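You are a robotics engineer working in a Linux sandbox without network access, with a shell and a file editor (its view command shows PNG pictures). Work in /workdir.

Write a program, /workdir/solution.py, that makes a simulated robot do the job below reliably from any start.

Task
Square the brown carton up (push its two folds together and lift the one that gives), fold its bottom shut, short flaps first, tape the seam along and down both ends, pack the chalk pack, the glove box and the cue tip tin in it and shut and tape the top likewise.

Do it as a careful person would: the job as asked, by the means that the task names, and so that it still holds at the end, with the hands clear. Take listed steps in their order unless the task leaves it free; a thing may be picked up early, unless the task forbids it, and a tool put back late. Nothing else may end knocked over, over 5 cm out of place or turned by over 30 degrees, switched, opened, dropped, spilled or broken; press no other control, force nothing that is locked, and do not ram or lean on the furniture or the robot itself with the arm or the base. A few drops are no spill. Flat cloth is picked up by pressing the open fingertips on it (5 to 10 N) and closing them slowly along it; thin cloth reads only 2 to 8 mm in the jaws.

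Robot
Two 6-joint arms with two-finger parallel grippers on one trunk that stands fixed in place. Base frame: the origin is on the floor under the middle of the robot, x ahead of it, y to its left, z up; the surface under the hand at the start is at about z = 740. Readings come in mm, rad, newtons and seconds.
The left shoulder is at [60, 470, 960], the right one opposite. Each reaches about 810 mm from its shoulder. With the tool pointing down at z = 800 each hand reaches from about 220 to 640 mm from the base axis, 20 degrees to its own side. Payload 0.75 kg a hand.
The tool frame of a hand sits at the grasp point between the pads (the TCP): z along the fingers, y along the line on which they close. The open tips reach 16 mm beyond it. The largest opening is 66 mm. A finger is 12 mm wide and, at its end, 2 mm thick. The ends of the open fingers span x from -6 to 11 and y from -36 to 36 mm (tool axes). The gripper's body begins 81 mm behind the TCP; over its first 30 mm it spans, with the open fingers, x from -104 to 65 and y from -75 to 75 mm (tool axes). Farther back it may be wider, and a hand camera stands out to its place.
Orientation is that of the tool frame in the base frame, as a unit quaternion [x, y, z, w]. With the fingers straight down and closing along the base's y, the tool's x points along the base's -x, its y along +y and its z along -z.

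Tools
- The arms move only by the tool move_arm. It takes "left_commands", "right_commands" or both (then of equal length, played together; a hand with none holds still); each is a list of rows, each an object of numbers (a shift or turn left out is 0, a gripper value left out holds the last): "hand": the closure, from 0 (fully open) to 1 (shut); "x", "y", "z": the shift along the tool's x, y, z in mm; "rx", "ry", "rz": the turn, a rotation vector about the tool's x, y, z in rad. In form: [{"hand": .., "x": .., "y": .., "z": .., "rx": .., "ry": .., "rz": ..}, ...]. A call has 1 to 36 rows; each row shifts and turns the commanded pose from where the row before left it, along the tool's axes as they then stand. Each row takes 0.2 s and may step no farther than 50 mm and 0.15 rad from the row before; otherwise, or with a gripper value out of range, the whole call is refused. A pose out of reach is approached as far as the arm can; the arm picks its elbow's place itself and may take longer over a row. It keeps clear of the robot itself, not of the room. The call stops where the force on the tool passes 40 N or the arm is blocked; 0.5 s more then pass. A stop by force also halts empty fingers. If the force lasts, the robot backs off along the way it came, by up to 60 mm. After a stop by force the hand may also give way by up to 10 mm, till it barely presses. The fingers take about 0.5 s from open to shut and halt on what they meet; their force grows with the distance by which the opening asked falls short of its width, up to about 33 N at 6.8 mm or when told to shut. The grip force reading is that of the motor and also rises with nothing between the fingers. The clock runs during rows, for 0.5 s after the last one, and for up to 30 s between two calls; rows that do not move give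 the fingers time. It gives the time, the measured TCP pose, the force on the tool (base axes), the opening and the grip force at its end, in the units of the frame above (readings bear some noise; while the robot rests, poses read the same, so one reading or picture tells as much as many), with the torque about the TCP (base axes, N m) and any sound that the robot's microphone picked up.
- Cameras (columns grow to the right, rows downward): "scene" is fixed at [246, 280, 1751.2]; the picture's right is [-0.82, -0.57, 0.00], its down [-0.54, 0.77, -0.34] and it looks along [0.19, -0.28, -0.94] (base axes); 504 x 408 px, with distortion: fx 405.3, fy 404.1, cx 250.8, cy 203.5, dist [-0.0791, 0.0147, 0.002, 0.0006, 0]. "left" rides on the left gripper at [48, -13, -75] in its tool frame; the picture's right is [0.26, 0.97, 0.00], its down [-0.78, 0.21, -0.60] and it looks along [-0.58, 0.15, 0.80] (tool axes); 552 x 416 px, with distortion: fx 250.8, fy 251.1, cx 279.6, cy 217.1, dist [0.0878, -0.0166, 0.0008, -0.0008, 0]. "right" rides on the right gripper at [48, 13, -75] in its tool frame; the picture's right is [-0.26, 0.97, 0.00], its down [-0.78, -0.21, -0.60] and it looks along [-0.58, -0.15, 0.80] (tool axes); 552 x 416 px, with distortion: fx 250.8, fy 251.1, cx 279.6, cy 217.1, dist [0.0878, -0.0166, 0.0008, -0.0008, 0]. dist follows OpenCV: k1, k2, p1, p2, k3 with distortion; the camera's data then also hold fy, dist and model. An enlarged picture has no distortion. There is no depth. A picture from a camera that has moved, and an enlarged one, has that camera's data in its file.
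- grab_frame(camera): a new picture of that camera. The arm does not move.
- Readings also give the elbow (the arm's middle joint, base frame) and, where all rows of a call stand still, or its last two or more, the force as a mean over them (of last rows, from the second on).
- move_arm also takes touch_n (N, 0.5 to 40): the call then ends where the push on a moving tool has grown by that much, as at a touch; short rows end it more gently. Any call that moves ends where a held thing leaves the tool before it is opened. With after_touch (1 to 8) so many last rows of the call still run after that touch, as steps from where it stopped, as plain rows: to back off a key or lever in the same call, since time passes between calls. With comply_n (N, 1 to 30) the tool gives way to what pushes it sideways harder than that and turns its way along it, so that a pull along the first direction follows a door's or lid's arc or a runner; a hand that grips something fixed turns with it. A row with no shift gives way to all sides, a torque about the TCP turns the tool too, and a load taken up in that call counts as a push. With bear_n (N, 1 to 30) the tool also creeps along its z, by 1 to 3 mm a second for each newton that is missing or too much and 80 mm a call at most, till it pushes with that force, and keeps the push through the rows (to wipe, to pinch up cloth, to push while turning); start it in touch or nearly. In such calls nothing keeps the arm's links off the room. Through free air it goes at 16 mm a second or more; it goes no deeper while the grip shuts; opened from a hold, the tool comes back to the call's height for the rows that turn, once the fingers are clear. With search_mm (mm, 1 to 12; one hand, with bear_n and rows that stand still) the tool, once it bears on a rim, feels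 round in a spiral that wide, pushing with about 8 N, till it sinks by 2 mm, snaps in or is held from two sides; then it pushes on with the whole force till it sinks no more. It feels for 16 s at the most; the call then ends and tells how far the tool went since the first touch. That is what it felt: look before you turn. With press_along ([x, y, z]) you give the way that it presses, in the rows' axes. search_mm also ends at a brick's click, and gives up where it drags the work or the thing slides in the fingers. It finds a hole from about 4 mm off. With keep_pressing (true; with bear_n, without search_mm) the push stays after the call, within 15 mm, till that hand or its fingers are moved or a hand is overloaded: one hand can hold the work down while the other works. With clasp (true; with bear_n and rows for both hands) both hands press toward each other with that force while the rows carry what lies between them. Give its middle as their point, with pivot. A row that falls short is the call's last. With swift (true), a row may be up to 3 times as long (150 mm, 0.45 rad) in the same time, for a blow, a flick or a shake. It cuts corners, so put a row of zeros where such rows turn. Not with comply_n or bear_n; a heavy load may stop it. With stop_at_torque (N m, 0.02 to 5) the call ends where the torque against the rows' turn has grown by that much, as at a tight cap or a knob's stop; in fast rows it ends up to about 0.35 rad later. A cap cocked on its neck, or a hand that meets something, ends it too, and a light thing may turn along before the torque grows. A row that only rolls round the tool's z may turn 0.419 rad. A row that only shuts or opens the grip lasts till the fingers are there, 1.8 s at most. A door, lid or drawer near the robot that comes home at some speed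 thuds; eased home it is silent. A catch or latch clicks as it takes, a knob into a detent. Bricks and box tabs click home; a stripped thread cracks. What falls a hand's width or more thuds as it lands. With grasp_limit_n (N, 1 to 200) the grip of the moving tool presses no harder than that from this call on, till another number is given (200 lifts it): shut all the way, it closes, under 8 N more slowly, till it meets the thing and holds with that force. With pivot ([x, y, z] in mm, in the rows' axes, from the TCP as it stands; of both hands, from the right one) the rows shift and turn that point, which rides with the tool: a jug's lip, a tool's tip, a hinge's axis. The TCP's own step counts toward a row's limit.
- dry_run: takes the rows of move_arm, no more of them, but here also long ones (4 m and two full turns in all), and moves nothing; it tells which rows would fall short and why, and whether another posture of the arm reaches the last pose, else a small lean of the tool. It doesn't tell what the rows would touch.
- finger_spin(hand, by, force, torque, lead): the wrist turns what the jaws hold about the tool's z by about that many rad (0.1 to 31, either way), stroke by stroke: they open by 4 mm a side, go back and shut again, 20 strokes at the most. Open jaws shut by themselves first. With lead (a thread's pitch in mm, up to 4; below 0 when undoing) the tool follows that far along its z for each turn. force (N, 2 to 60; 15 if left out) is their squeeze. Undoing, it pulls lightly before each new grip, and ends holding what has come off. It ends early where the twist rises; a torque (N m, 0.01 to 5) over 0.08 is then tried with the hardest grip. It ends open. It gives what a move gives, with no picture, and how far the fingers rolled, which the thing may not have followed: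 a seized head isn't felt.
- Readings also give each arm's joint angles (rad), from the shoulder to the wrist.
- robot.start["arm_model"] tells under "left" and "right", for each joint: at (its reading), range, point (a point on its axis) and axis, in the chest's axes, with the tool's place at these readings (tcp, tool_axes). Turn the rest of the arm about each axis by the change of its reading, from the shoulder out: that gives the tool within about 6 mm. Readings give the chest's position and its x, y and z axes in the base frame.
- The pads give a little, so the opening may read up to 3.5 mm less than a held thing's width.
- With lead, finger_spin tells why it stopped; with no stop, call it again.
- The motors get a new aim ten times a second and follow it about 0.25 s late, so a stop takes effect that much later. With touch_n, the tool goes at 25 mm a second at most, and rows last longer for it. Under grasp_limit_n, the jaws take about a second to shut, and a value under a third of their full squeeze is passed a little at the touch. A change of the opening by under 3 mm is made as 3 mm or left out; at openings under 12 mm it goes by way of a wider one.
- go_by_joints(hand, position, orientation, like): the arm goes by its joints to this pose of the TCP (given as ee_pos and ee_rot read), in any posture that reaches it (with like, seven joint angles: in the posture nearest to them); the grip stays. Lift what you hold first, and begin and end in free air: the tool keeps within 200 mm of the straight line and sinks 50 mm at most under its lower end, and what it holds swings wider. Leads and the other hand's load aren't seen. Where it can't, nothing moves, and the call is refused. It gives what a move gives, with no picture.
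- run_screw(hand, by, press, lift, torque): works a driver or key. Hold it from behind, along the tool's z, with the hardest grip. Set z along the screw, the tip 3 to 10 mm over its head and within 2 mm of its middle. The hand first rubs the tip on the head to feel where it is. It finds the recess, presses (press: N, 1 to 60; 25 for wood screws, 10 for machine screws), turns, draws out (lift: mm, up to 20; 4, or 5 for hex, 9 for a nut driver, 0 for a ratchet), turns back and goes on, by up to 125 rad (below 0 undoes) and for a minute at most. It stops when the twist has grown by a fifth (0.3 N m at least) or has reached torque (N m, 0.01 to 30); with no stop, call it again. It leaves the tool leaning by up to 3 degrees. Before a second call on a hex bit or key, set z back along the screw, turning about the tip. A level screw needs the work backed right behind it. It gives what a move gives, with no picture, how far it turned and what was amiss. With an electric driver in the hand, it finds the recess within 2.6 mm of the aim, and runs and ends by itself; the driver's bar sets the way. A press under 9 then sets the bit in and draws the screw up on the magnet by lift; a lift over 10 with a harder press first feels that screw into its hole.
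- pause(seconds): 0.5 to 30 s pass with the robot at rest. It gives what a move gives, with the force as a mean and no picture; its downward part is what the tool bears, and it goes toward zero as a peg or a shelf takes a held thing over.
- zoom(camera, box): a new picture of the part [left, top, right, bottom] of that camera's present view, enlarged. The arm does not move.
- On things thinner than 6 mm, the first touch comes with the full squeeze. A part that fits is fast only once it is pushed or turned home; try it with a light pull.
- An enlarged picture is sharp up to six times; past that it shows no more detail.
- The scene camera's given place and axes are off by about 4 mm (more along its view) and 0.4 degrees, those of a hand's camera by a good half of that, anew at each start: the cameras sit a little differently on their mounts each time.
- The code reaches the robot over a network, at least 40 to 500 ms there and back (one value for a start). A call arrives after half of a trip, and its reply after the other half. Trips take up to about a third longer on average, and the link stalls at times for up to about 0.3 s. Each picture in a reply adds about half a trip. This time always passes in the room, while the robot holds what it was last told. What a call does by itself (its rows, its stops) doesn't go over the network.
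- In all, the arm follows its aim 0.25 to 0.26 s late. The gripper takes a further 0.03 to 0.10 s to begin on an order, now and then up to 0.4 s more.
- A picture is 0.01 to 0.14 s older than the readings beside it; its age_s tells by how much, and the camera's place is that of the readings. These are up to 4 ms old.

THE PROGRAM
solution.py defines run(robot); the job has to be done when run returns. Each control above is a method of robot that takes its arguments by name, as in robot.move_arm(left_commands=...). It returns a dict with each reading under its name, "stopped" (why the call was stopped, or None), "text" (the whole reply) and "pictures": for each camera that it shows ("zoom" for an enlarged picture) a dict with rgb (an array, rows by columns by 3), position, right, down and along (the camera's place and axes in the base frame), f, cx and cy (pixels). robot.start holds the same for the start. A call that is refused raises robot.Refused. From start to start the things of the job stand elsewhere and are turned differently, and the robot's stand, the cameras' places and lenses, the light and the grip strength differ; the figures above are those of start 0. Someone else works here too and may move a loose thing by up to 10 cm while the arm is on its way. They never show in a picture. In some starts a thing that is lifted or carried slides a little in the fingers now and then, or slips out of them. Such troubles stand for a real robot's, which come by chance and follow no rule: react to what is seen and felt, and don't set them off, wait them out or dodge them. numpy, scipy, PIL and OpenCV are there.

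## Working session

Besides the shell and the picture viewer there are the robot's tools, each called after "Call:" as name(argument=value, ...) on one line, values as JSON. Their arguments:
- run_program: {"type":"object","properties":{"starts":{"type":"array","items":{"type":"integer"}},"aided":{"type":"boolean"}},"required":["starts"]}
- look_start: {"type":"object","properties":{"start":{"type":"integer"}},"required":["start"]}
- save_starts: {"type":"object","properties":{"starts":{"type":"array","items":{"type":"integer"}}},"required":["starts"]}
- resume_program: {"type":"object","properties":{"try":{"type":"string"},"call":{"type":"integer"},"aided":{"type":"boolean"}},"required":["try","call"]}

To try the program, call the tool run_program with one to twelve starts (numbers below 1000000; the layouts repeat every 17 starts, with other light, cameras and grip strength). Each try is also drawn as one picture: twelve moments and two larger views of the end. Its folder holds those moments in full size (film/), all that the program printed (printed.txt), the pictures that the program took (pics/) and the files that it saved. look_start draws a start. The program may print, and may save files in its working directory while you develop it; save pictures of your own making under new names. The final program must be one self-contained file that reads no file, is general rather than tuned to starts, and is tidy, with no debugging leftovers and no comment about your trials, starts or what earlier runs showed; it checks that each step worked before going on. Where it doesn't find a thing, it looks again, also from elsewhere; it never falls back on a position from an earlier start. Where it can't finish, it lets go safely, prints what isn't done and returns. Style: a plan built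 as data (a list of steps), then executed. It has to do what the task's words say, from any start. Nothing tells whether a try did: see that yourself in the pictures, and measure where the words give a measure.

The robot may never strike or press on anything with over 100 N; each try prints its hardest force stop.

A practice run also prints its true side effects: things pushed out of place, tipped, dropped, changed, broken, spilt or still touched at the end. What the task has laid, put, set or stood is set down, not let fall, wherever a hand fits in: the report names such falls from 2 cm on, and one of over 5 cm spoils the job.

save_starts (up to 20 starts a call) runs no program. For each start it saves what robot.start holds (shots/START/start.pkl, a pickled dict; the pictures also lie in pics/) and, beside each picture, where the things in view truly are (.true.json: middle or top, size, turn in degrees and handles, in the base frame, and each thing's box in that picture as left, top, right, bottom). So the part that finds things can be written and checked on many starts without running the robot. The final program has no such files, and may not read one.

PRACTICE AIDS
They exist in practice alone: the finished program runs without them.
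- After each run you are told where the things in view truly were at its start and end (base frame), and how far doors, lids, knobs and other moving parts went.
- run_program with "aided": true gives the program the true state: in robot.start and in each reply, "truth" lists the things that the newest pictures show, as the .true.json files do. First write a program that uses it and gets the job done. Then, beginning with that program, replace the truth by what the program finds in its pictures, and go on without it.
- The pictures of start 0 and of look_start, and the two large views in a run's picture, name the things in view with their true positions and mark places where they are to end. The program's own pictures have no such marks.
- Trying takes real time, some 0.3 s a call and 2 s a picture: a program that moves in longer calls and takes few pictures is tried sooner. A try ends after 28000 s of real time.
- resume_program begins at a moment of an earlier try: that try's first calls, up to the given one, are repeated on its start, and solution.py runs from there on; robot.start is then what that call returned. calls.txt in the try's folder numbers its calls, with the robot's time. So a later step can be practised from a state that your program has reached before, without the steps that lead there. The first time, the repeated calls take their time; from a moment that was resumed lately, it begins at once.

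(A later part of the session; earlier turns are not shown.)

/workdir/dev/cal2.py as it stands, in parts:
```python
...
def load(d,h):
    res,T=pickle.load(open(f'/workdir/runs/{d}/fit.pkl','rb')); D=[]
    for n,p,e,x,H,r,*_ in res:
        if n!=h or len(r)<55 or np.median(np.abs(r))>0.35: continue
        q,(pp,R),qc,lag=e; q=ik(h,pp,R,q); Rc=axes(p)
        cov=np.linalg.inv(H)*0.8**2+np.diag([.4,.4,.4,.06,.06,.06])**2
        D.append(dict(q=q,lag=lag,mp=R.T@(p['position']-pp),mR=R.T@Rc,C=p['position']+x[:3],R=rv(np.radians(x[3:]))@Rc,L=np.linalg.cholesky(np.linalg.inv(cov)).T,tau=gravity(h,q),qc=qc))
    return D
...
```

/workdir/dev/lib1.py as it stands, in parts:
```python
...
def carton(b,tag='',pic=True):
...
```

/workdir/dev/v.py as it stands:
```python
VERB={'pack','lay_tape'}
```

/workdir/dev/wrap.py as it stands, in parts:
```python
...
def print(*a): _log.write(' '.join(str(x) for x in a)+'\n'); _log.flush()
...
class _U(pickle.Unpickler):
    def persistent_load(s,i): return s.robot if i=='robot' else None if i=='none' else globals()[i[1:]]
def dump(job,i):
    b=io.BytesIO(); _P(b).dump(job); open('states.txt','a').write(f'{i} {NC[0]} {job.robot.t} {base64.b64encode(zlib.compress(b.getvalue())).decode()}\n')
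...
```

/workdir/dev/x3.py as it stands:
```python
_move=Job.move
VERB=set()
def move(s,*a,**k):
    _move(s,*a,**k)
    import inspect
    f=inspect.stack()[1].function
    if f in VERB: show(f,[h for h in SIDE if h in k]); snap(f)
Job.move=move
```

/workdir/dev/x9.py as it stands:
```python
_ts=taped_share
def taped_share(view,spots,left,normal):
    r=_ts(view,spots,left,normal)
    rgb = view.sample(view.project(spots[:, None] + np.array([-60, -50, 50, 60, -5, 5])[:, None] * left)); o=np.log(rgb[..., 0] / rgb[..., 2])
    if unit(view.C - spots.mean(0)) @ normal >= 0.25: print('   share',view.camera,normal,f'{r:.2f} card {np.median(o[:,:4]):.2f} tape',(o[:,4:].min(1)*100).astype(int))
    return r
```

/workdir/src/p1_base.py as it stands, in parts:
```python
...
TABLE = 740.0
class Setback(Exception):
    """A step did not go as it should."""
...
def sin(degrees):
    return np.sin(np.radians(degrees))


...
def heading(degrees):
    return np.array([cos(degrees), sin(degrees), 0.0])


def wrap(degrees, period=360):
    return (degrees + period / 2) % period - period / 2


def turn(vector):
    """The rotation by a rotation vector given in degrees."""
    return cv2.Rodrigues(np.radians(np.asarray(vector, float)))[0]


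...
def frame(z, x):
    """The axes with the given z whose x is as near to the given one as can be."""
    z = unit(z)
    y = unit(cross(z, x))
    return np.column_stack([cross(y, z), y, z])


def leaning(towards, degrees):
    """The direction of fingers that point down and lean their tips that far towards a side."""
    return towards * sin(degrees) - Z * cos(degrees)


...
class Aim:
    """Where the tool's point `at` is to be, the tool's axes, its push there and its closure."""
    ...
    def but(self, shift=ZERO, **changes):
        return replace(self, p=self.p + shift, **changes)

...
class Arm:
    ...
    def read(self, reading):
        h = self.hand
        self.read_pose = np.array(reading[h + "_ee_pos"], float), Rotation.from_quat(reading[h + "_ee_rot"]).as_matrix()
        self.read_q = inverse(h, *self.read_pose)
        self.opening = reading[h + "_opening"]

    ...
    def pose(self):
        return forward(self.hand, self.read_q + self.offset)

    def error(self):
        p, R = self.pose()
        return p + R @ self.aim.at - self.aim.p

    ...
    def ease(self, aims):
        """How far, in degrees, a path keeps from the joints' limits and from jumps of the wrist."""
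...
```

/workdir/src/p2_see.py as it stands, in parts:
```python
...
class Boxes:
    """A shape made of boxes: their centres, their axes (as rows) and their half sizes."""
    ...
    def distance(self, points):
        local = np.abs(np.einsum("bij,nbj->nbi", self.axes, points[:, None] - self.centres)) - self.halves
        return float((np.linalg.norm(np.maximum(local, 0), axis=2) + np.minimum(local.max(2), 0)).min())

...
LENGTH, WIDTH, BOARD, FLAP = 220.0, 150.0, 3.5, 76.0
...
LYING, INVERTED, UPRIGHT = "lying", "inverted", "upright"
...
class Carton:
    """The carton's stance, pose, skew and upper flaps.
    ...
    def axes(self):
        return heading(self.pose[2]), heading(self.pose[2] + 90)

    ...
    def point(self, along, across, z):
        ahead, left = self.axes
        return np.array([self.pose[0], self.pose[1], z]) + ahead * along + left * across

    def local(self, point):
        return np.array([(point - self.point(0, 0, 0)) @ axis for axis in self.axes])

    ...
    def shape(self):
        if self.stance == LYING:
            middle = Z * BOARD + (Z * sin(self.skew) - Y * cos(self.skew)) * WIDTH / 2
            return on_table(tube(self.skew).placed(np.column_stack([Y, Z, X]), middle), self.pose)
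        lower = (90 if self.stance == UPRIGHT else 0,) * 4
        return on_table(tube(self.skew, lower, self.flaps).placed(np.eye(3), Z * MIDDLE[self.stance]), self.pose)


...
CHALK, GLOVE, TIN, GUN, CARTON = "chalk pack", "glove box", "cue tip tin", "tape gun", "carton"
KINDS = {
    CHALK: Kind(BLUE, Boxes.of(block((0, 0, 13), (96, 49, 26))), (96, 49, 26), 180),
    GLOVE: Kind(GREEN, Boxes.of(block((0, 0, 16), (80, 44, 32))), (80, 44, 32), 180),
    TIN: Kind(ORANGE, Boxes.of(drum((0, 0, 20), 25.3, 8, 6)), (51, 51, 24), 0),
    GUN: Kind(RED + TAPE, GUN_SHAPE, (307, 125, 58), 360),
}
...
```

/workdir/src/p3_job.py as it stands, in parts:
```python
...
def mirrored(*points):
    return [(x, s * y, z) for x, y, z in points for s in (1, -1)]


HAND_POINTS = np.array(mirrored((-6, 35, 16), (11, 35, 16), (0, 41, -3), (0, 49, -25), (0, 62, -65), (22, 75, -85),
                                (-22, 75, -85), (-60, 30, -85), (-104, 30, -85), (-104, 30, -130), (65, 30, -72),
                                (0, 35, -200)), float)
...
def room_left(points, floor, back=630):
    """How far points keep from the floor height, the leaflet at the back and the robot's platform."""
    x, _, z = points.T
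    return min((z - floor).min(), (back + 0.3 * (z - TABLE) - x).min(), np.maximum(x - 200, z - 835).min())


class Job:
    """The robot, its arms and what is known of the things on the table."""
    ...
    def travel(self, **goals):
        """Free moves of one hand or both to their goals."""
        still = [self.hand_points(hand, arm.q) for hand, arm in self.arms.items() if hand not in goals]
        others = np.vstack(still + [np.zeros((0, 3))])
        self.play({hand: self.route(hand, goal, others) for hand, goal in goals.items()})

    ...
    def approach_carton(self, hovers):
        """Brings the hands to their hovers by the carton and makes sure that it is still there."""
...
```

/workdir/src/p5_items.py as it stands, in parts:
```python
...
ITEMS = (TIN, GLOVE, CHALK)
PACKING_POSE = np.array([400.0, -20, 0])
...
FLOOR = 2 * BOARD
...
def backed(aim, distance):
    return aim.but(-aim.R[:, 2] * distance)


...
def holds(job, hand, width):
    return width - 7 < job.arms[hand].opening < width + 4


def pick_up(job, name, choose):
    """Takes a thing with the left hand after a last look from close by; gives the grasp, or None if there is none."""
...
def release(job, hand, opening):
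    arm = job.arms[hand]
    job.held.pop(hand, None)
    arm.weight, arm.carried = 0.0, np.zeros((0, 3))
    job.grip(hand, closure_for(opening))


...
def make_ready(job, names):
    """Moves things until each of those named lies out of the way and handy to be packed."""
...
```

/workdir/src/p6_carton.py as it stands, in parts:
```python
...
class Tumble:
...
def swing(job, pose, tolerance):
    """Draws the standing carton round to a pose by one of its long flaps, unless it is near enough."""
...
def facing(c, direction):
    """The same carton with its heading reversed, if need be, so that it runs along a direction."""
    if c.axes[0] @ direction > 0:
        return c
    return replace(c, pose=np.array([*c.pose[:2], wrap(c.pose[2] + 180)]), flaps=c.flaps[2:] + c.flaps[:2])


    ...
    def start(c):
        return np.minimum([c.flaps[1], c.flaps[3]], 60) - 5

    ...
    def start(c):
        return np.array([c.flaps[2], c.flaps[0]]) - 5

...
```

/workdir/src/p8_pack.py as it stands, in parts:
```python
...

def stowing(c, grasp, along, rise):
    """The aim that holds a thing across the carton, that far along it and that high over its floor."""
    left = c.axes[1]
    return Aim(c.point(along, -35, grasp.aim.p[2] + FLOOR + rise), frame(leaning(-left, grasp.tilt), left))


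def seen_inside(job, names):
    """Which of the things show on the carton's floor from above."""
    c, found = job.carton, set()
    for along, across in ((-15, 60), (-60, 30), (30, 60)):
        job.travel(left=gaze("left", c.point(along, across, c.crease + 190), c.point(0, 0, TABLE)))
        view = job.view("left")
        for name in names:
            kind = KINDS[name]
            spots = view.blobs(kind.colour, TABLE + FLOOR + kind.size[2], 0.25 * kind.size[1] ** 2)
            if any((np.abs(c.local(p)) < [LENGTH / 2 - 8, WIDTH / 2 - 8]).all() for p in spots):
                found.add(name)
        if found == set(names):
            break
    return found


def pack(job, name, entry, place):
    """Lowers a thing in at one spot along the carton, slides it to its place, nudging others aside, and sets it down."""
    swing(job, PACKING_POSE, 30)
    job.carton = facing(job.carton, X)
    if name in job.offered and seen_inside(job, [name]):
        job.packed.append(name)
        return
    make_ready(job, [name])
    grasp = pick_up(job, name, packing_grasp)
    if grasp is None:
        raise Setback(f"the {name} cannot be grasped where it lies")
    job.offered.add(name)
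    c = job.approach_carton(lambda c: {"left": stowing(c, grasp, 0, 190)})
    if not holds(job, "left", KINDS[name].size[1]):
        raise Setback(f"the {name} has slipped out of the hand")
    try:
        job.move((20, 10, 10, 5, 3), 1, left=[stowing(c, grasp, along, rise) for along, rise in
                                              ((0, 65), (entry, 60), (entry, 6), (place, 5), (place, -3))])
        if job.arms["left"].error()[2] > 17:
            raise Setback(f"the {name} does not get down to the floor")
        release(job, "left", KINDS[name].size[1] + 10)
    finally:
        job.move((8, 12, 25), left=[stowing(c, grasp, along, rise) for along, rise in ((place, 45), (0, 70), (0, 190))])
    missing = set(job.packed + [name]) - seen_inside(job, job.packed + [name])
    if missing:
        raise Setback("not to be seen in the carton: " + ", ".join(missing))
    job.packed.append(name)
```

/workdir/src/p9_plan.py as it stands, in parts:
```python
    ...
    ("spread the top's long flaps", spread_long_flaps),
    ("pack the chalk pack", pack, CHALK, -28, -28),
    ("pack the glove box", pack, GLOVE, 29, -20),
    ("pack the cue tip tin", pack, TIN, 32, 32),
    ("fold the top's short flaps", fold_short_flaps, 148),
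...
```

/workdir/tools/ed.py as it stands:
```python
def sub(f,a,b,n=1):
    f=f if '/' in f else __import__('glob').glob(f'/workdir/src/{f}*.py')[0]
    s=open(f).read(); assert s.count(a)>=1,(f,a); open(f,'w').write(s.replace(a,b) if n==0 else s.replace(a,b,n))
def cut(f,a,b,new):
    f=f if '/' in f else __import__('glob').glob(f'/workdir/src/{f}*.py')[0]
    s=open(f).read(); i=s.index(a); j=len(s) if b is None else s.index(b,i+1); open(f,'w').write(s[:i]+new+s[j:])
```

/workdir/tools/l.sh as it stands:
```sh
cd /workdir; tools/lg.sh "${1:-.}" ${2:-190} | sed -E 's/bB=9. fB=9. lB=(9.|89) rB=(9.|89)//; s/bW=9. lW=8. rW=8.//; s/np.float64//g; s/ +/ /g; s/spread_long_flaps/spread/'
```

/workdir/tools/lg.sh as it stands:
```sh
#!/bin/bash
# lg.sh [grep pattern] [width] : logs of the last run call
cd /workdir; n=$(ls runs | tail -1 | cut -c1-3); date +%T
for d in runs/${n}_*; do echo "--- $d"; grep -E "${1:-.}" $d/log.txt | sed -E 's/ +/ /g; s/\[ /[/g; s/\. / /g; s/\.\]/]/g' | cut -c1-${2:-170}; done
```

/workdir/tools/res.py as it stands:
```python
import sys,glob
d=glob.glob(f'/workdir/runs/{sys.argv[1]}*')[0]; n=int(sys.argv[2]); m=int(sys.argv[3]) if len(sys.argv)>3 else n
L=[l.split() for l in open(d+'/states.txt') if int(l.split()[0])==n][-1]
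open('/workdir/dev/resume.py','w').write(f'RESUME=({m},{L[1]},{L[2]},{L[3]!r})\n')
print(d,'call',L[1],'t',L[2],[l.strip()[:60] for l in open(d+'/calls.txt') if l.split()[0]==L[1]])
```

```bash
cd /workdir && tools/l.sh
```

```text
16:07:14
--- runs/058_start14
== 11 pack the chalk pack t=494 #317
 carton #320 [397.4 -10.8 -1.1 87.2 -24.2 0.8 -20.1 -0.8] n295 s0.95 d1.3 err [-4.9 1.4 -0.1] bB=90 rB=90 bt=-22 ft=-24 
 cue tip tin #323 [523.8 339.8 -0 ] n51 s1.00 d1.9 err [-0.2 2.8 -0 ] 
 glove box #323 [494.2 218.1 -59.2] n76 s1.00 d1.8 err [0.2 0.1 0.8] 
 chalk pack #323 [350.5 231.6 12.7] n103 s1.00 d1.5 err [-3.5 -0.4 0.7] 
 chalk pack #326 [351.2 230.1 12.6] n76 s1.00 d0.9 err [-2.8 -1.9 0.6] 
 pre t=504 l aim[366.8 233.6 763 ] err[0.6 -1.8 2 ] re1.0 F[-3 2.2 4 ] op65.9
 gripped 48.6
 carton #332 [396.2 -9.7 -0.9 87.3 -23 0.4 -26.4 0.5] n180 s0.96 d1.8 err [-6.2 2.6 0.1] bt=-22 ft=-24 
 pack t=518 l aim[368.8 -45.3 767 ] err[-1.6 1.1 3.7] re0.4 F[-4.9 8.5 8.4] op48.6
 pack t=518 #334 [403.3 -13.3 -1 ] tilt 90 bt=-22 ft=-24 
 pack t=523 l aim[396.8 -45.8 960 ] err[0.7 0.9 -6.3] re0.7 F[0 0.8 -3.5] op58.7
 pack t=523 #337 [403.3 -13.3 -1 ] tilt 90 bt=-22 ft=-24 
== 12 pack the glove box t=525 #339
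 carton #343 [397.5 -11.8 -1 87.2 -24.1 0.8 -20.2 -1.7] n294 s0.96 d1.3 err [-5.8 1.4 -0 ] bB=90 rB=90 bt=-22 ft=-24 
 cue tip tin #346 [523.8 340 -0 ] n51 s1.00 d1.9 err [-0.2 3 0 ] 
 glove box #346 [493.9 218.3 -59.3] n76 s1.00 d1.8 err [-0.1 0.3 0.7] 
 glove box #349 [489.9 216.5 -59.9] n53 s1.00 d1.1 err [-4.1 -1.5 0.1] 
 pre t=536 l aim[498 202.7 766 ] err[-1.1 -1.7 -0.3] re0.6 F[-4.7 3.2 3.6] op59.8
 gripped 42.5
 carton #355 [396.3 -9.9 -0.9 87.2 -23 0.2 -26.6 0.4] n183 s0.96 d1.8 err [-7 3.3 0.1] bt=-22 ft=-24 
 pack t=551 l aim[376.9 -46.5 770 ] err[8.1 2.1 5 ] re1.1 F[3.2 0.6 4.6] op42.1
 pack t=551 #357 [364.7 -12.3 -2 ] tilt 90 bt=-22 ft=-24 
 pack t=556 l aim[396.9 -46.8 963 ] err[-2.6 1.8 -7.8] re0.8 F[0.6 -0.4 -3.4] op54.4
 pack t=556 #360 [364 -8.4 -3 ] tilt 90 bt=-22 ft=-24 lt=-1 
== 13 pack the cue tip tin t=558 #362
 carton #366 [359.3 -7.9 -3.1 87.2 -22 -0.6 -23.1 -0.4] n240 s0.97 d1.1 err [-4.7 0.5 -0.1] bB=90 rB=90 bt=-22 ft=-24 lt=-1 
 carton #370 [358.1 -6.9 -2.6 87.3 -22.7 -0.8 -21 -0.2] n192 s0.97 d1.3 err [-5.9 1.5 0.4] bt=-22 ft=-24 lt=-1 
 pre t=567 l aim[364.6 91.1 895.7] err[-0.4 0.1 2.2] re0.2 F[1.4 0.1 2.2] op46.1
 gripped 2.5
 carton #379 [394 -18.5 -1 87.2 -23.9 -0.6 -20.3 0.3] n292 s0.97 d1.3 err [-5.4 0.8 0 ] bB=90 rB=90 bt=-22 ft=-24 lt=-1 
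 cue tip tin #382 [523.7 339.6 -0 ] n51 s1.00 d1.9 err [-0.3 2.6 0 ] 
 cue tip tin #385 [522.1 335.4 0 ] n50 s0.98 d0.8 err [-1.9 -1.6 -0 ] 
 pre t=586 l aim[522.1 335.4 763 ] err[-1.2 -3.6 1.4] re0.6 F[-5.6 2.3 3.3] op65.5
 gripped 49.0
 carton #391 [392.8 -16.5 -0.8 87.3 -24.2 -1 -23.2 0.1] n184 s0.95 d1.8 err [-6.5 2.8 0.2] bt=-22 ft=-24 lt=-1 
 pack t=599 l aim[425.4 -54 767 ] err[6.9 -9.3 30.8] re2.9 F[-6.8 8.7 19.7] op48.2
 pack t=599 #393 [402.3 -23.3 -1 ] tilt 90 bt=-22 ft=-24 lt=-2 
 pack t=603 l aim[393.4 -53.5 960 ] err[1 0.9 -7.6] re1.1 F[0.4 0.2 -4.1] op48.2
 pack t=603 #395 [402.3 -23.3 -1 ] tilt 90 bt=-22 ft=-24 lt=-1 
pack 
EXC <run_path>.Setback: the cue tip tin does not get down to the floor
```

```bash
cd /workdir && cat > dev/t24.py <<'E'
exec(open('/workdir/dev/off.py').read())
class R: start=pickle.load(open('/workdir/shots/0/start.pkl','rb'))
job=Job(R); arm=job.arms['left']
def hand(h):
    f=[(x,h+d,z) for z,d,xs in ((16,2.5,(-6,11)),(-3,8,(-6,14)),(-25,16,(-8,17)),(-45,22,(-10,20)),(-65,29,(-12,22))) for x in xs]
    r=[(x,75,z) for x in(-22,22) for z in(-81,-111)]+[(x,30,z) for x in (-60,-80,-104) for z in(-85,-130)]+[(65,30,-72),(65,30,-100),(45,30,-65),(25,25,-200),(-25,25,-200)]
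    return np.array(mirrored(*f),float),np.array(mirrored(*r),float)
c=Carton(UPRIGHT,PACKING_POSE,flaps=(-22,0,-22,0)); sh=c.shape(); keep=[i for i in range(12) if i%3!=1]; sh=Boxes(sh.centres[keep],sh.axes[keep],sh.halves[keep])
def best(name,sg,yaw,roll,tilt):
    w=KINDS[name].size[1]; way=heading(-90+yaw); Rm=turn(way*roll)@frame(leaning(way,tilt),-way)
    f,r=hand(w/2+4); P=np.vstack([f,r])@Rm.T
    z=TABLE+FLOOR+max(KINDS[name].size[2]-6,23)+w/2*sin(abs(roll))
    b=None
    for ac in range(-48,-15,3):
        for s in range(80,20,-2):
            p=c.point(sg*s,ac,z); Q=p+P
            loc=Q-c.point(0,0,0); low=Q[:,2]<c.crease
            if (np.abs(loc[:,0])<110-4).all() and (np.abs(loc[:,1])<75-4+np.maximum(Q[:,2]-c.crease,0)*np.tan(np.radians(22)))[Q[:,2]<925].all() and ac-26>-72:
                if b is None or s>b[0]: b=[s,ac,ac]
                elif s>=b[0]-2: b[2]=ac
                break
    if b is None: return None
    p=c.point(sg*b[0],(b[1]+b[2])/2,z); F=np.vstack([(f[:-4]*(1-t)+f[4:]*t) for t in np.linspace(0,1,6)])@Rm.T+p; F=F[F[:,2]<781]
    inner=min(((F[:,0]-c.pose[0])*sg).min(),b[0]-w/2)
    return b,round(inner),round(arm.ease([Aim(p+Z*190,Rm),Aim(p,Rm)]))
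for tilt in (28,36):
  for yaw,roll in ((0,0),(0,-10),(0,10),(20,0),(30,0),(40,0),(50,0),(20,10),(30,10),(20,-10),(30,-10),(40,-10)):
    print('tin',tilt,yaw,roll,best(TIN,1,yaw,roll,tilt))
for roll in (0,10,15,20,25,-15): print('chalk',roll,best(CHALK,-1,0,roll,28))
E
python3 dev/t24.py
```

```text
tin 28 0 0 ([30, -39, -36], -14, 9)
tin 28 0 -10 None
tin 28 0 10 ([42, -36, -36], -5, 13)
tin 28 20 0 None
tin 28 30 0 None
tin 28 40 0 ([48, -30, -30], -1, 13)
tin 28 50 0 ([46, -27, -27], -1, 13)
tin 28 20 10 None
tin 28 30 10 None
tin 28 20 -10 ([28, -42, -42], -14, 11)
tin 28 30 -10 ([34, -42, -42], -8, 12)
tin 28 40 -10 None
tin 36 0 0 ([30, -45, -42], -16, 11)
tin 36 0 -10 None
tin 36 0 10 ([40, -45, -42], -8, 14)
tin 36 20 0 ([44, -45, -45], -8, 13)
tin 36 30 0 ([54, -42, -42], 0, 14)
tin 36 40 0 None
tin 36 50 0 None
tin 36 20 10 ([58, -42, -42], 2, 14)
tin 36 30 10 None
tin 36 20 -10 None
tin 36 30 -10 None
tin 36 40 -10 None
chalk 0 ([30, -39, -36], -13, 18)
chalk 10 None
chalk 15 None
chalk 20 None
chalk 25 None
chalk -15 ([48, -36, -36], 1, 15)
```

```bash
cd /workdir && cat > dev/t25.py <<'E'
exec(open('/workdir/dev/off.py').read())
class R: start=pickle.load(open('/workdir/shots/0/start.pkl','rb'))
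job=Job(R); arm=job.arms['right']; res=[]
for psi in (0,15,30,45):
 for lean in (40,50,60):
  for spin in (0,90,180,270):
   for z in (800,825):
    o=[]
    for pose in (PACKING_POSE,PACKING_POSE+[-25,-10,8],PACKING_POSE+[20,20,-8],PACKING_POSE+[-25,15,-8]):
        c=Carton(UPRIGHT,pose,flaps=(-22,0,-22,0)); way=heading(pose[2]+psi)
        a=Aim(c.point(-113.5,-19,z),frame(leaning(way,lean),-way)@turn(Z*spin),at=Z*16)
        P=a.tcp+HAND_POINTS[6:]@a.R.T
        o.append((arm.ease([backed(a,60),a]),room_left(P,TABLE),c.shape().distance(P)))
    o=np.min(o,0); res.append((round(min(o)),o.round(),psi,lean,spin,z))
for r in sorted(res,key=lambda r:-r[0])[:8]: print(r)
E
python3 dev/t25.py
```

```text
(16, array([29., 16., 26.]), 0, 40, 0, 825)
(13, array([28., 16., 13.]), 15, 40, 0, 825)
(4, array([4., 9., 4.]), 45, 40, 270, 825)
(3, array([16., 16.,  3.]), 30, 40, 0, 825)
(3, array([ 4., 16.,  3.]), 45, 40, 0, 825)
(1, array([29.,  1., 20.]), 0, 40, 180, 825)
(1, array([28.,  1., 13.]), 15, 40, 180, 825)
(1, array([16.,  1.,  3.]), 30, 40, 180, 825)
```

```bash
cd /workdir && python3 - <<'E'
exec(open('/workdir/tools/ed.py').read())
cut('p8','def stowing','def seen_inside','''def stowing(c, grasp, along, rise, roll=0):
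    """The aim that holds a thing across the carton, that far along it and that high over its floor."""
    left = c.axes[1]
    return Aim(c.point(along, -36, grasp.aim.p[2] + FLOOR + rise + 25 * sin(roll)),
               turn(-left * roll) @ frame(leaning(-left, grasp.tilt), left))


def backstop(c, gap, push=0.0):
    """The shut right fingers at the near wall, which keep the carton from sliding."""
    ahead = c.axes[0]
    return Aim(c.point(-LENGTH / 2 - BOARD - gap, -19, c.crease - 16), frame(leaning(ahead, 45), -ahead), ahead * push, 1,
               np.array([-6, 0, 16.0]))


''')
cut('p8','def pack(',None,'''def pack(job, name, entry, place, roll):
    """Lowers a thing in at one spot along the carton, slides it to its place, nudging others aside, and sets it down."""
    swing(job, PACKING_POSE, 25)
    job.carton = facing(job.carton, X)
    if name in job.offered and seen_inside(job, [name]):
        job.packed.append(name)
        return
    make_ready(job, [name])
    grasp = pick_up(job, name, packing_grasp)
    if grasp is None:
        raise Setback(f"the {name} cannot be grasped where it lies")
    job.offered.add(name)
    c = job.approach_carton(lambda c: {"left": stowing(c, grasp, 0, 190)})
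    if place < entry:
        job.travel(right=backed(backstop(c, 20), 50))
        job.move((20, 6), right=[backstop(c, 20), backstop(c, 1)])
    if not holds(job, "left", KINDS[name].size[1]):
        raise Setback(f"the {name} has slipped out of the hand")
    try:
        job.move((20, 10, 8), left=[stowing(c, grasp, 0, 65), stowing(c, grasp, entry, 40, roll), stowing(c, grasp, entry, 5, roll)])
        if job.arms["left"].error()[2] > 14:
            raise Setback(f"the {name} does not get down to the floor")
        if place < entry:
            job.move(5, left=stowing(c, grasp, place, 5).but(push=-c.axes[0] * 2), right=backstop(c, 1, 1.5))
        job.move(3, 1, left=stowing(c, grasp, place, -3, roll))
        release(job, "left", KINDS[name].size[1] + 8)
    finally:
        job.move((8, 12, 25), left=[stowing(c, grasp, place, 40, roll), stowing(c, grasp, 0, 70), stowing(c, grasp, 0, 190)])
    if place < entry:
        job.move(20, right=[backstop(c, 20), backed(backstop(c, 20), 50)])
    missing = set(job.packed + [name]) - seen_inside(job, job.packed + [name])
    if missing:
        raise Setback("not to be seen in the carton: " + ", ".join(missing))
    job.packed.append(name)
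''')
sub('p9',"CHALK, -28, -28)","CHALK, -30, -30, 0)")
sub('p9',"GLOVE, 29, -20)","GLOVE, 30, -29, 0)")
sub('p9',"TIN, 32, 32)","TIN, 42, 42, 11)")
sub('/workdir/dev/wrap.py',"    return s\n","""    for k in ITEMS:
        t=T.get(k); f=T.get('brown carton')
        if t and f and t['n']>=n-3 and t['centre'][1]<90 and J[0].carton.stance==UPRIGHT:
            s+=f" {k[:2]}{np.r_[J[0].carton.local(np.array(t['centre'])),t['centre'][2]].round()}"
    return s
""")
E
python3 tools/res.py 058 12; echo "VERB={'pack'}" > dev/v.py;  tools/mk.sh dev/x2.py dev/x3.py dev/v.py dev/x9.py
```

```text
/workdir/runs/058_start14 call 339 t 525.4 ['339 525.5 s grab_frame']
```

Call:
resume_program(try="058_start14", call=339, aided=true)

```text
start 14: the program ran to its end; ended at 776 s after 147 calls; force stops 1, the hardest at 40 N; side effects: tape gun is still touched; picture: runs/059_start14/film.png
truly, at the start (base frame, mm): brown carton middle [351.0, -79.0, 742.0], turned -67.0 degrees; chalk pack middle [354.0, 232.0, 753.0], turned -168.0 degrees; brown carton inside top [310.0, -96.0, 818.0], turned -67.0 degrees; glove box middle [481.0, 130.0, 756.0], turned 114.0 degrees; cue tip tin middle [527.0, -5.0, 752.0], turned 6.0 degrees; brown carton front bottom flap middle [269.0, -113.0, 742.0], turned to 0.0 degrees (shut 90.0, open 0.0); brown carton left bottom flap middle [260.0, -79.0, 748.0], turned to 0.0 degrees (shut 90.0, open 0.0); brown carton left wall middle [338.0, -47.0, 748.0], turned to 2.0 degrees (shut 90.0, open 0.0); brown carton back wall middle [409.0, -218.0, 751.0], turned to 178.0 degrees (shut 90.0, open 0.0); brown carton back bottom flap middle [327.0, -252.0, 751.0], turned to 0.0 degrees (shut 90.0, open 0.0); brown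 carton left top flap middle [416.0, -14.0, 748.0], turned to 0.0 degrees (shut 90.0, open 0.0); brown carton front top flap middle [434.0, -45.0, 742.0], turned to 0.0 degrees (shut 90.0, open 0.0); brown carton right bottom flap middle [344.0, -283.0, 744.0], turned to -0.0 degrees (shut 90.0, open 0.0); brown carton right wall middle [423.0, -250.0, 744.0], turned to 2.0 degrees (shut 90.0, open 0.0); brown carton back top flap middle [491.0, -184.0, 751.0], turned to 0.0 degrees (shut 90.0, open 0.0); brown carton right top flap middle [501.0, -218.0, 744.0], turned to -0.0 degrees (shut 90.0, open 0.0)
truly, at the end (base frame, mm): brown carton middle [400.0, 54.0, 792.0], turned 4.0 degrees; chalk pack middle [490.0, -12.0, 760.0], turned -87.0 degrees; glove box middle [435.0, -7.0, 762.0], turned -90.0 degrees; red tape gun middle [701.0, -439.0, 772.0], turned -7.0 degrees; brown carton front top flap middle [402.0, 28.0, 871.0], turned to 42.4 degrees (shut 90.0, open 0.0); brown carton back top flap middle [414.0, -70.0, 868.0], turned to 50.0 degrees (shut 90.0, open 0.0); brown carton left top flap middle [334.0, -26.0, 840.0], turned to 89.1 degrees (shut 90.0, open 0.0); brown carton right top flap middle [482.0, -19.0, 840.0], turned to 88.7 degrees (shut 90.0, open 0.0); brown carton left wall middle [297.0, -30.0, 792.0], turned to 87.5 degrees (shut 90.0, open 0.0); brown carton back wall middle [416.0, -99.0, 792.0], turned to 92.5 degrees (shut 90.0, open 0.0); brown carton right bottom flap middle [482.0, -19.0, 745.0], turned to 89.7 degrees (shut 90.0, open 0.0); brown carton back bottom flap middle [414.0, -61.0, 742.0], turned to 90.0 degrees (shut 90.0, open 0.0); leaflet middle [736.0, -53.0, 873.0], turned -91.0 degrees
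truly, parts that move: brown carton front bottom flap turns from 90 (shut) to 0 (open) degrees: 0 at the start, 0 to 90.2 on the way, 90 at the end; brown carton left bottom flap turns from 90 (shut) to 0 (open) degrees: 0 at the start, 0 to 89.9 on the way, 89.7 at the end; brown carton left wall turns from 90 (shut) to 0 (open) degrees: 2 at the start, 2 to 87.5 on the way, 87.5 at the end; brown carton back wall turns from 90 (shut) to 0 (open) degrees: 178 at the start, 92.5 to 178 on the way, 92.5 at the end; brown carton back bottom flap turns from 90 (shut) to 0 (open) degrees: 0 at the start, 0 to 90.1 on the way, 90 at the end; brown carton left top flap turns from 90 (shut) to 0 (open) degrees: 0 at the start, 0 to 150.3 on the way, 89.1 at the end; brown carton front top flap turns from 90 (shut) to 0 (open) degrees: 0 at the start, -24.7 to 90.4 on the way, 42.4 at the end; brown carton right bottom flap turns from 90 (shut) to 0 (open) degrees: -0 at the start, -0 to 89.9 on the way, 89.7 at the end
```

```bash
cd /workdir && tools/l.sh | grep -v "^ cue\|^ glove\| pre \|gripped"
```

```text
16:18:17
--- runs/059_start14
== 12 pack the glove box t=526 #340
 carton #344 [397.2 -11.5 -1 87.2 -24.2 0.7 -20.2 -1.7] n292 s0.95 d1.3 err [-6.1 1.7 0 ] bB=90 rB=90 bt=-22 ft=-24 ch[-24 -15 759]
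 carton #356 [396.2 -9.9 -0.8 87.3 -24.5 0.3 -26.6 0.4] n181 s0.96 d1.8 err [-7.1 3.4 0.2] bt=-22 ft=-24 gl[5 -14 952] ch[-24 -14 759]
 pack t=552 r aim[282.4 -28.5 827.2] err[3 -0 2.1] re0.4 F[-1.5 -6 1.7] op0.0
 pack t=552 #359 [403.3 -13.3 -1 ] tilt 90 bt=-22 ft=-24 gl[5 -15 953] ch[-23 -14 759]
 pack t=556 l aim[426.6 -48 778 ] err[-1.8 1.4 -2.4] re0.4 F[-2.5 2.7 1 ] op42.5
 pack t=556 #361 [404.3 -13.3 -1 ] tilt 90 bt=-22 ft=-24 gl[33 -16 767] ch[-23 -14 759]
 pack t=559 l aim[367.6 -47 778 ] err[5.4 1.7 -0.4] re0.7 F[8.7 -7.2 -2.4] op42.5
 pack t=559 r aim[282.4 -28.5 827.2] err[3.2 1.5 2.5] re0.6 F[-3.8 -6.4 1.5] op0.0
 pack t=559 #363 [404.3 -13.3 -1 ] tilt 90 bt=-22 ft=-24 gl[-19 -15 769] ch[-73 -11 760]
 pack t=561 l aim[367.6 -47 770 ] err[5.8 0.9 6.6] re0.8 F[-2.4 7 9.3] op42.5
 pack t=561 #365 [404.3 -13.3 -1 ] tilt 90 bt=-22 ft=-24 gl[-19 -16 768] ch[-73 -11 760]
 pack t=566 l aim[396.6 -47.5 963 ] err[0.8 0.4 -7.1] re0.8 F[0 0.8 -4.3] op52.2
 pack t=566 #368 [405.3 -14.3 -1 ] tilt 90 bt=-22 ft=-24 gl[-19 -17 762] ch[-78 -8 760]
 pack t=567 r aim[228.1 -27.6 862.6] err[3.1 -1.6 0 ] re0.7 F[-0.9 -0.5 -3.7] op0.0
 pack t=567 #370 [405.3 -14.3 -1 ] tilt 90 bt=-22 ft=-24 gl[-19 -17 762] ch[-78 -8 760]
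== 13 pack the cue tip tin t=570 #372
 carton #376 [399.8 -13.1 -1 87.1 -22.8 0.9 -20.2 -0.9] n295 s0.95 d1.2 err [-5.5 1.2 -0 ] bB=90 rB=90 bt=-22 ft=-24 gl[-19 -17 762] ch[-78 -8 760]
 carton #388 [397.6 -12.7 -0.9 87.3 -24.4 0.3 -13.6 0.4] n182 s0.96 d1.8 err [-7.7 1.6 0.1] bt=-22 ft=-24 cu[5 -27 950] gl[-22 -15 762] ch[-81 -6 76
 pack t=595 l aim[441.2 -49.8 779.8] err[1.1 0.8 -1.1] re0.3 F[-0.5 2.1 1.7] op48.2
 pack t=595 #390 [405.3 -14.3 -1 ] tilt 90 bt=-22 ft=-24 cu[49 -29 770] gl[-22 -15 762] ch[-81 -6 760]
 pack t=597 l aim[441.2 -49.8 771.8] err[0.8 2.2 -0.5] re0.4 F[-4.8 8 4 ] op48.2
 pack t=597 #392 [405.3 -14.3 -1 ] tilt 90 bt=-22 ft=-24 cu[49 -28 763] gl[-22 -15 762] ch[-81 -6 760]
 pack t=602 l aim[399.2 -49.1 960 ] err[-0.7 -0.2 -8.2] re0.9 F[0.3 0.9 -4.4] op59.0
 pack t=602 #395 [405.3 -14.3 -1 ] tilt 90 bt=-22 ft=-24 cu[50 -28 759] gl[-26 -14 762] ch[-81 -6 760]
== 14 fold the top's short flaps t=605 #397
 carton #401 [399.8 -13.1 -1 87.2 -24.1 0.8 -20.2 -0.8] n290 s0.97 d1.3 err [-5.5 1.1 0 ] bB=90 rB=90 bt=-22 ft=-24 cu[50 -28 759] gl[-26 -14 762] ch[-81 -6 760]
 carton #405 [399.3 -13.5 -1.2 87 -24.4 0.4 -24.1 -1.3] n177 s0.94 d1.1 err [-6 0.8 -0.2] bt=-22 ft=-24 cu[50 -28 759] gl[-26 -14 762] ch[-81 -6 760
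 carton #414 [410.7 -30.7 -89 87.4 -23.3 2.6 -19 2.1] n284 s0.94 d1.2 err [-3.1 3 0 ] lB=90 rB=90 bt=-22 ft=-23 cu[49 -23 759] gl[-27 -11 762] ch[-82 -3 760]
 carton #418 [411.1 -29.5 91 87.1 -20.8 2.9 -24.3 2.9] n115 s0.86 d0.5 err [-2.7 4.1 -0 ] bt=-22 ft=-23 cu[-48 25 759] gl[28 11 762] ch[83 2 760]
 w t=635 l aim[412.2 55.8 801.8] err[3.6 1.1 4.4] re1.0 F[0.5 -3.5 6.3] op0.0
 w t=635 r aim[415.2 -117 801.8] err[2.9 -4.2 0.9] re0.6 F[1.2 4.7 2.1] op0.0
 w t=635 #420 [407.8 -36 90 ] tilt 90 bt=-22 ft=-23 lt=150 rt=149 cu[-48 25 759] gl[26 16 762] ch[81 7 760]
 carton #426 [405.7 -31.6 89.9 87.7 -19.6 87 -23.5 87 ] n329 s0.96 d1.1 err [-2 4.4 -0.1] lB=90 rB=90 bt=-22 ft=-23 lt=89 rt=89 cu[-49 32 759] gl[26 16 762] ch[81 7 760]
== 15 fold the top's long flaps t=648 #426
 carton #429 [405.6 -31.8 89.9 87.6 -19.7 87 -23.5 87 ] n325 s0.96 d1.1 err [-2.2 4.2 -0.1] lB=90 rB=90 bt=-22 ft=-23 lt=89 rt=89 cu[-48 26 759] gl[27 12 762] ch[82 4 760]
 carton #433 [403.2 -30.9 89.9 87.3 -20.1 87 -23 87 ] n273 s0.96 d0.9 err [-4.5 5.1 -0.1] bt=-22 ft=-23 lt=89 rt=89 cu[-48 25 759] gl[27 12 762] ch[
 carton #442 [386 -57.4 20.7 87.4 -21.5 90 -22.5 87 ] n305 s0.98 d1.2 err [1.5 1.3 -0.3] bB=90 fB=90 lB=90 bt=-22 ft=-23 lt=89 rt=89 cu[-43 33 759] gl[33 20 762] ch[87 12 7
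 carton #446 [384.5 -57.9 20.8 87.6 -22.2 78 -23.4 87 ] n103 s0.94 d0.6 err [-0 0.7 -0.2] bt=-22 ft=-23 lt=89 rt=89 gl[29 13 762] ch[84 4 760]
 w t=677 l aim[378.3 -37 843.1] err[3.1 -0.3 -0.9] re0.5 F[-1.8 4.4 6.9] op32.8
 w t=677 r aim[393.7 -77.7 843.1] err[3.2 -0.1 3.2] re0.5 F[-3.5 -1 6.5] op32.8
 w t=677 #448 [384.5 -59.7 21 ] tilt 90 bt=84 ft=90 lt=90 rt=90 gl[29 13 762] ch[84 4 760]
 carton #454 [385 -57.5 20.9 87.5 48.9 81 52.8 120 ] n271 s0.98 d1.2 err [0.5 2.2 -0.1] bB=90 fB=90 lB=90 bt=49 ft=53 lt=89 rt=89 
== 16 tape the top t=695 #454
 carton #457 [384.9 -57.5 20.9 87.4 48.9 84 52.8 120 ] n276 s0.98 d1.2 err [0.4 2.2 -0.1] bB=90 fB=90 bt=49 ft=53 lt=89 rt=89 
 tape gun #460 [548.1 -497.6 -9.8] n197 s0.93 d1.5 err [1.1 1.4 0.2] 
 tape gun #463 [557.4 -500.5 -10.2] n78 s0.70 d1.4 err [10.4 -1.5 -0.2] 
 carton #472 [382.9 -57.4 21 87.4 47.6 84 52.4 102 ] n158 s0.96 d0.7 err [-1.6 2.3 -0 ] bB=90 fB=90 rB=90 bt=49 ft=53 lt=89 rt=89 gl[31 12 762] ch[85 3 760]
 SOUND heard 727.3 rip
 SOUND heard 733.9 snap
== 17 put the tape gun back t=764 #483
 STOP 775.8 stopped in row 6 (right hand): the force on the tool passed its limit at 40 N (the readings are from after the stop); the commanded pose is now the measured one
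return_gun <move <move <play 
EXC <run_path>.Setback: a move was stopped: stopped in row 6 (right hand): the force on the tool passed its limit at 40 N (the readings are from after the stop); the commanded pose is now th
```

View /workdir/runs/059_start14/film.png

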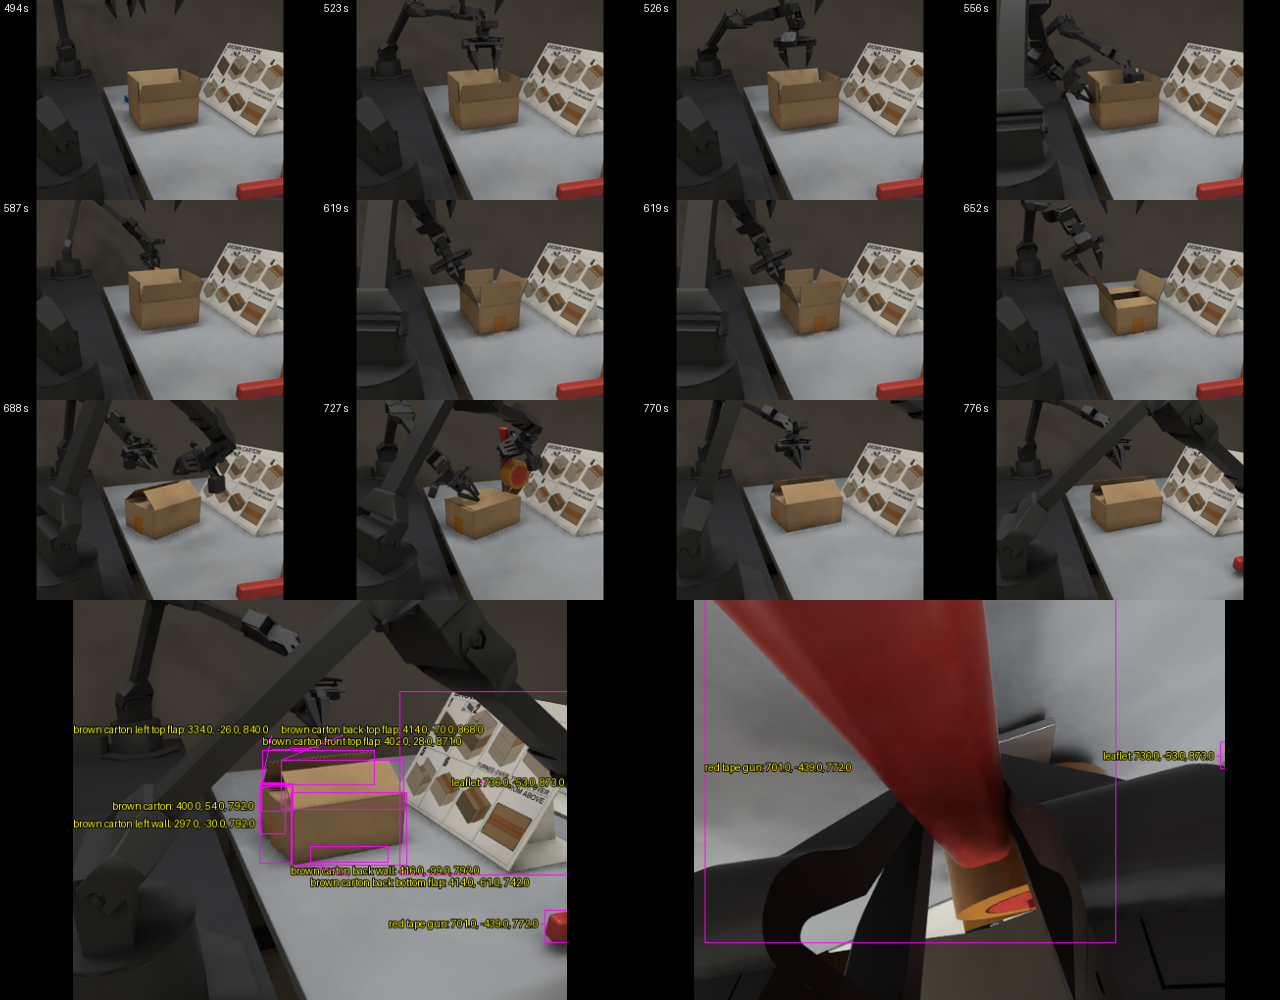

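```bash
cd /workdir && tail -22 runs/059_start14/calls.txt | tr '\n' ';'; cat runs/059_start14/texts.txt | cut -c1-300
```

```text
465 706.0 s move_arm;466 710.5 s move_arm;467 715.5 s move_arm;468 715.5 s zoom;469 715.6 s grab_frame;470 720.8 s move_arm;471 720.9 s zoom;472 721.0 s grab_frame;473 724.1 s move_arm;474 727.3 s move_arm;475 733.9 s move_arm;476 741.3 s move_arm;477 746.9 s move_arm;478 750.9 s move_arm;479 757.3 s move_arm;480 759.1 s move_arm;481 759.9 s move_arm;482 762.9 s move_arm;483 763.7 s move_arm;484 769.5 s move_arm;485 774.1 s move_arm;486 775.8 s move_arm;cat: runs/059_start14/texts.txt: No such file or directory
```

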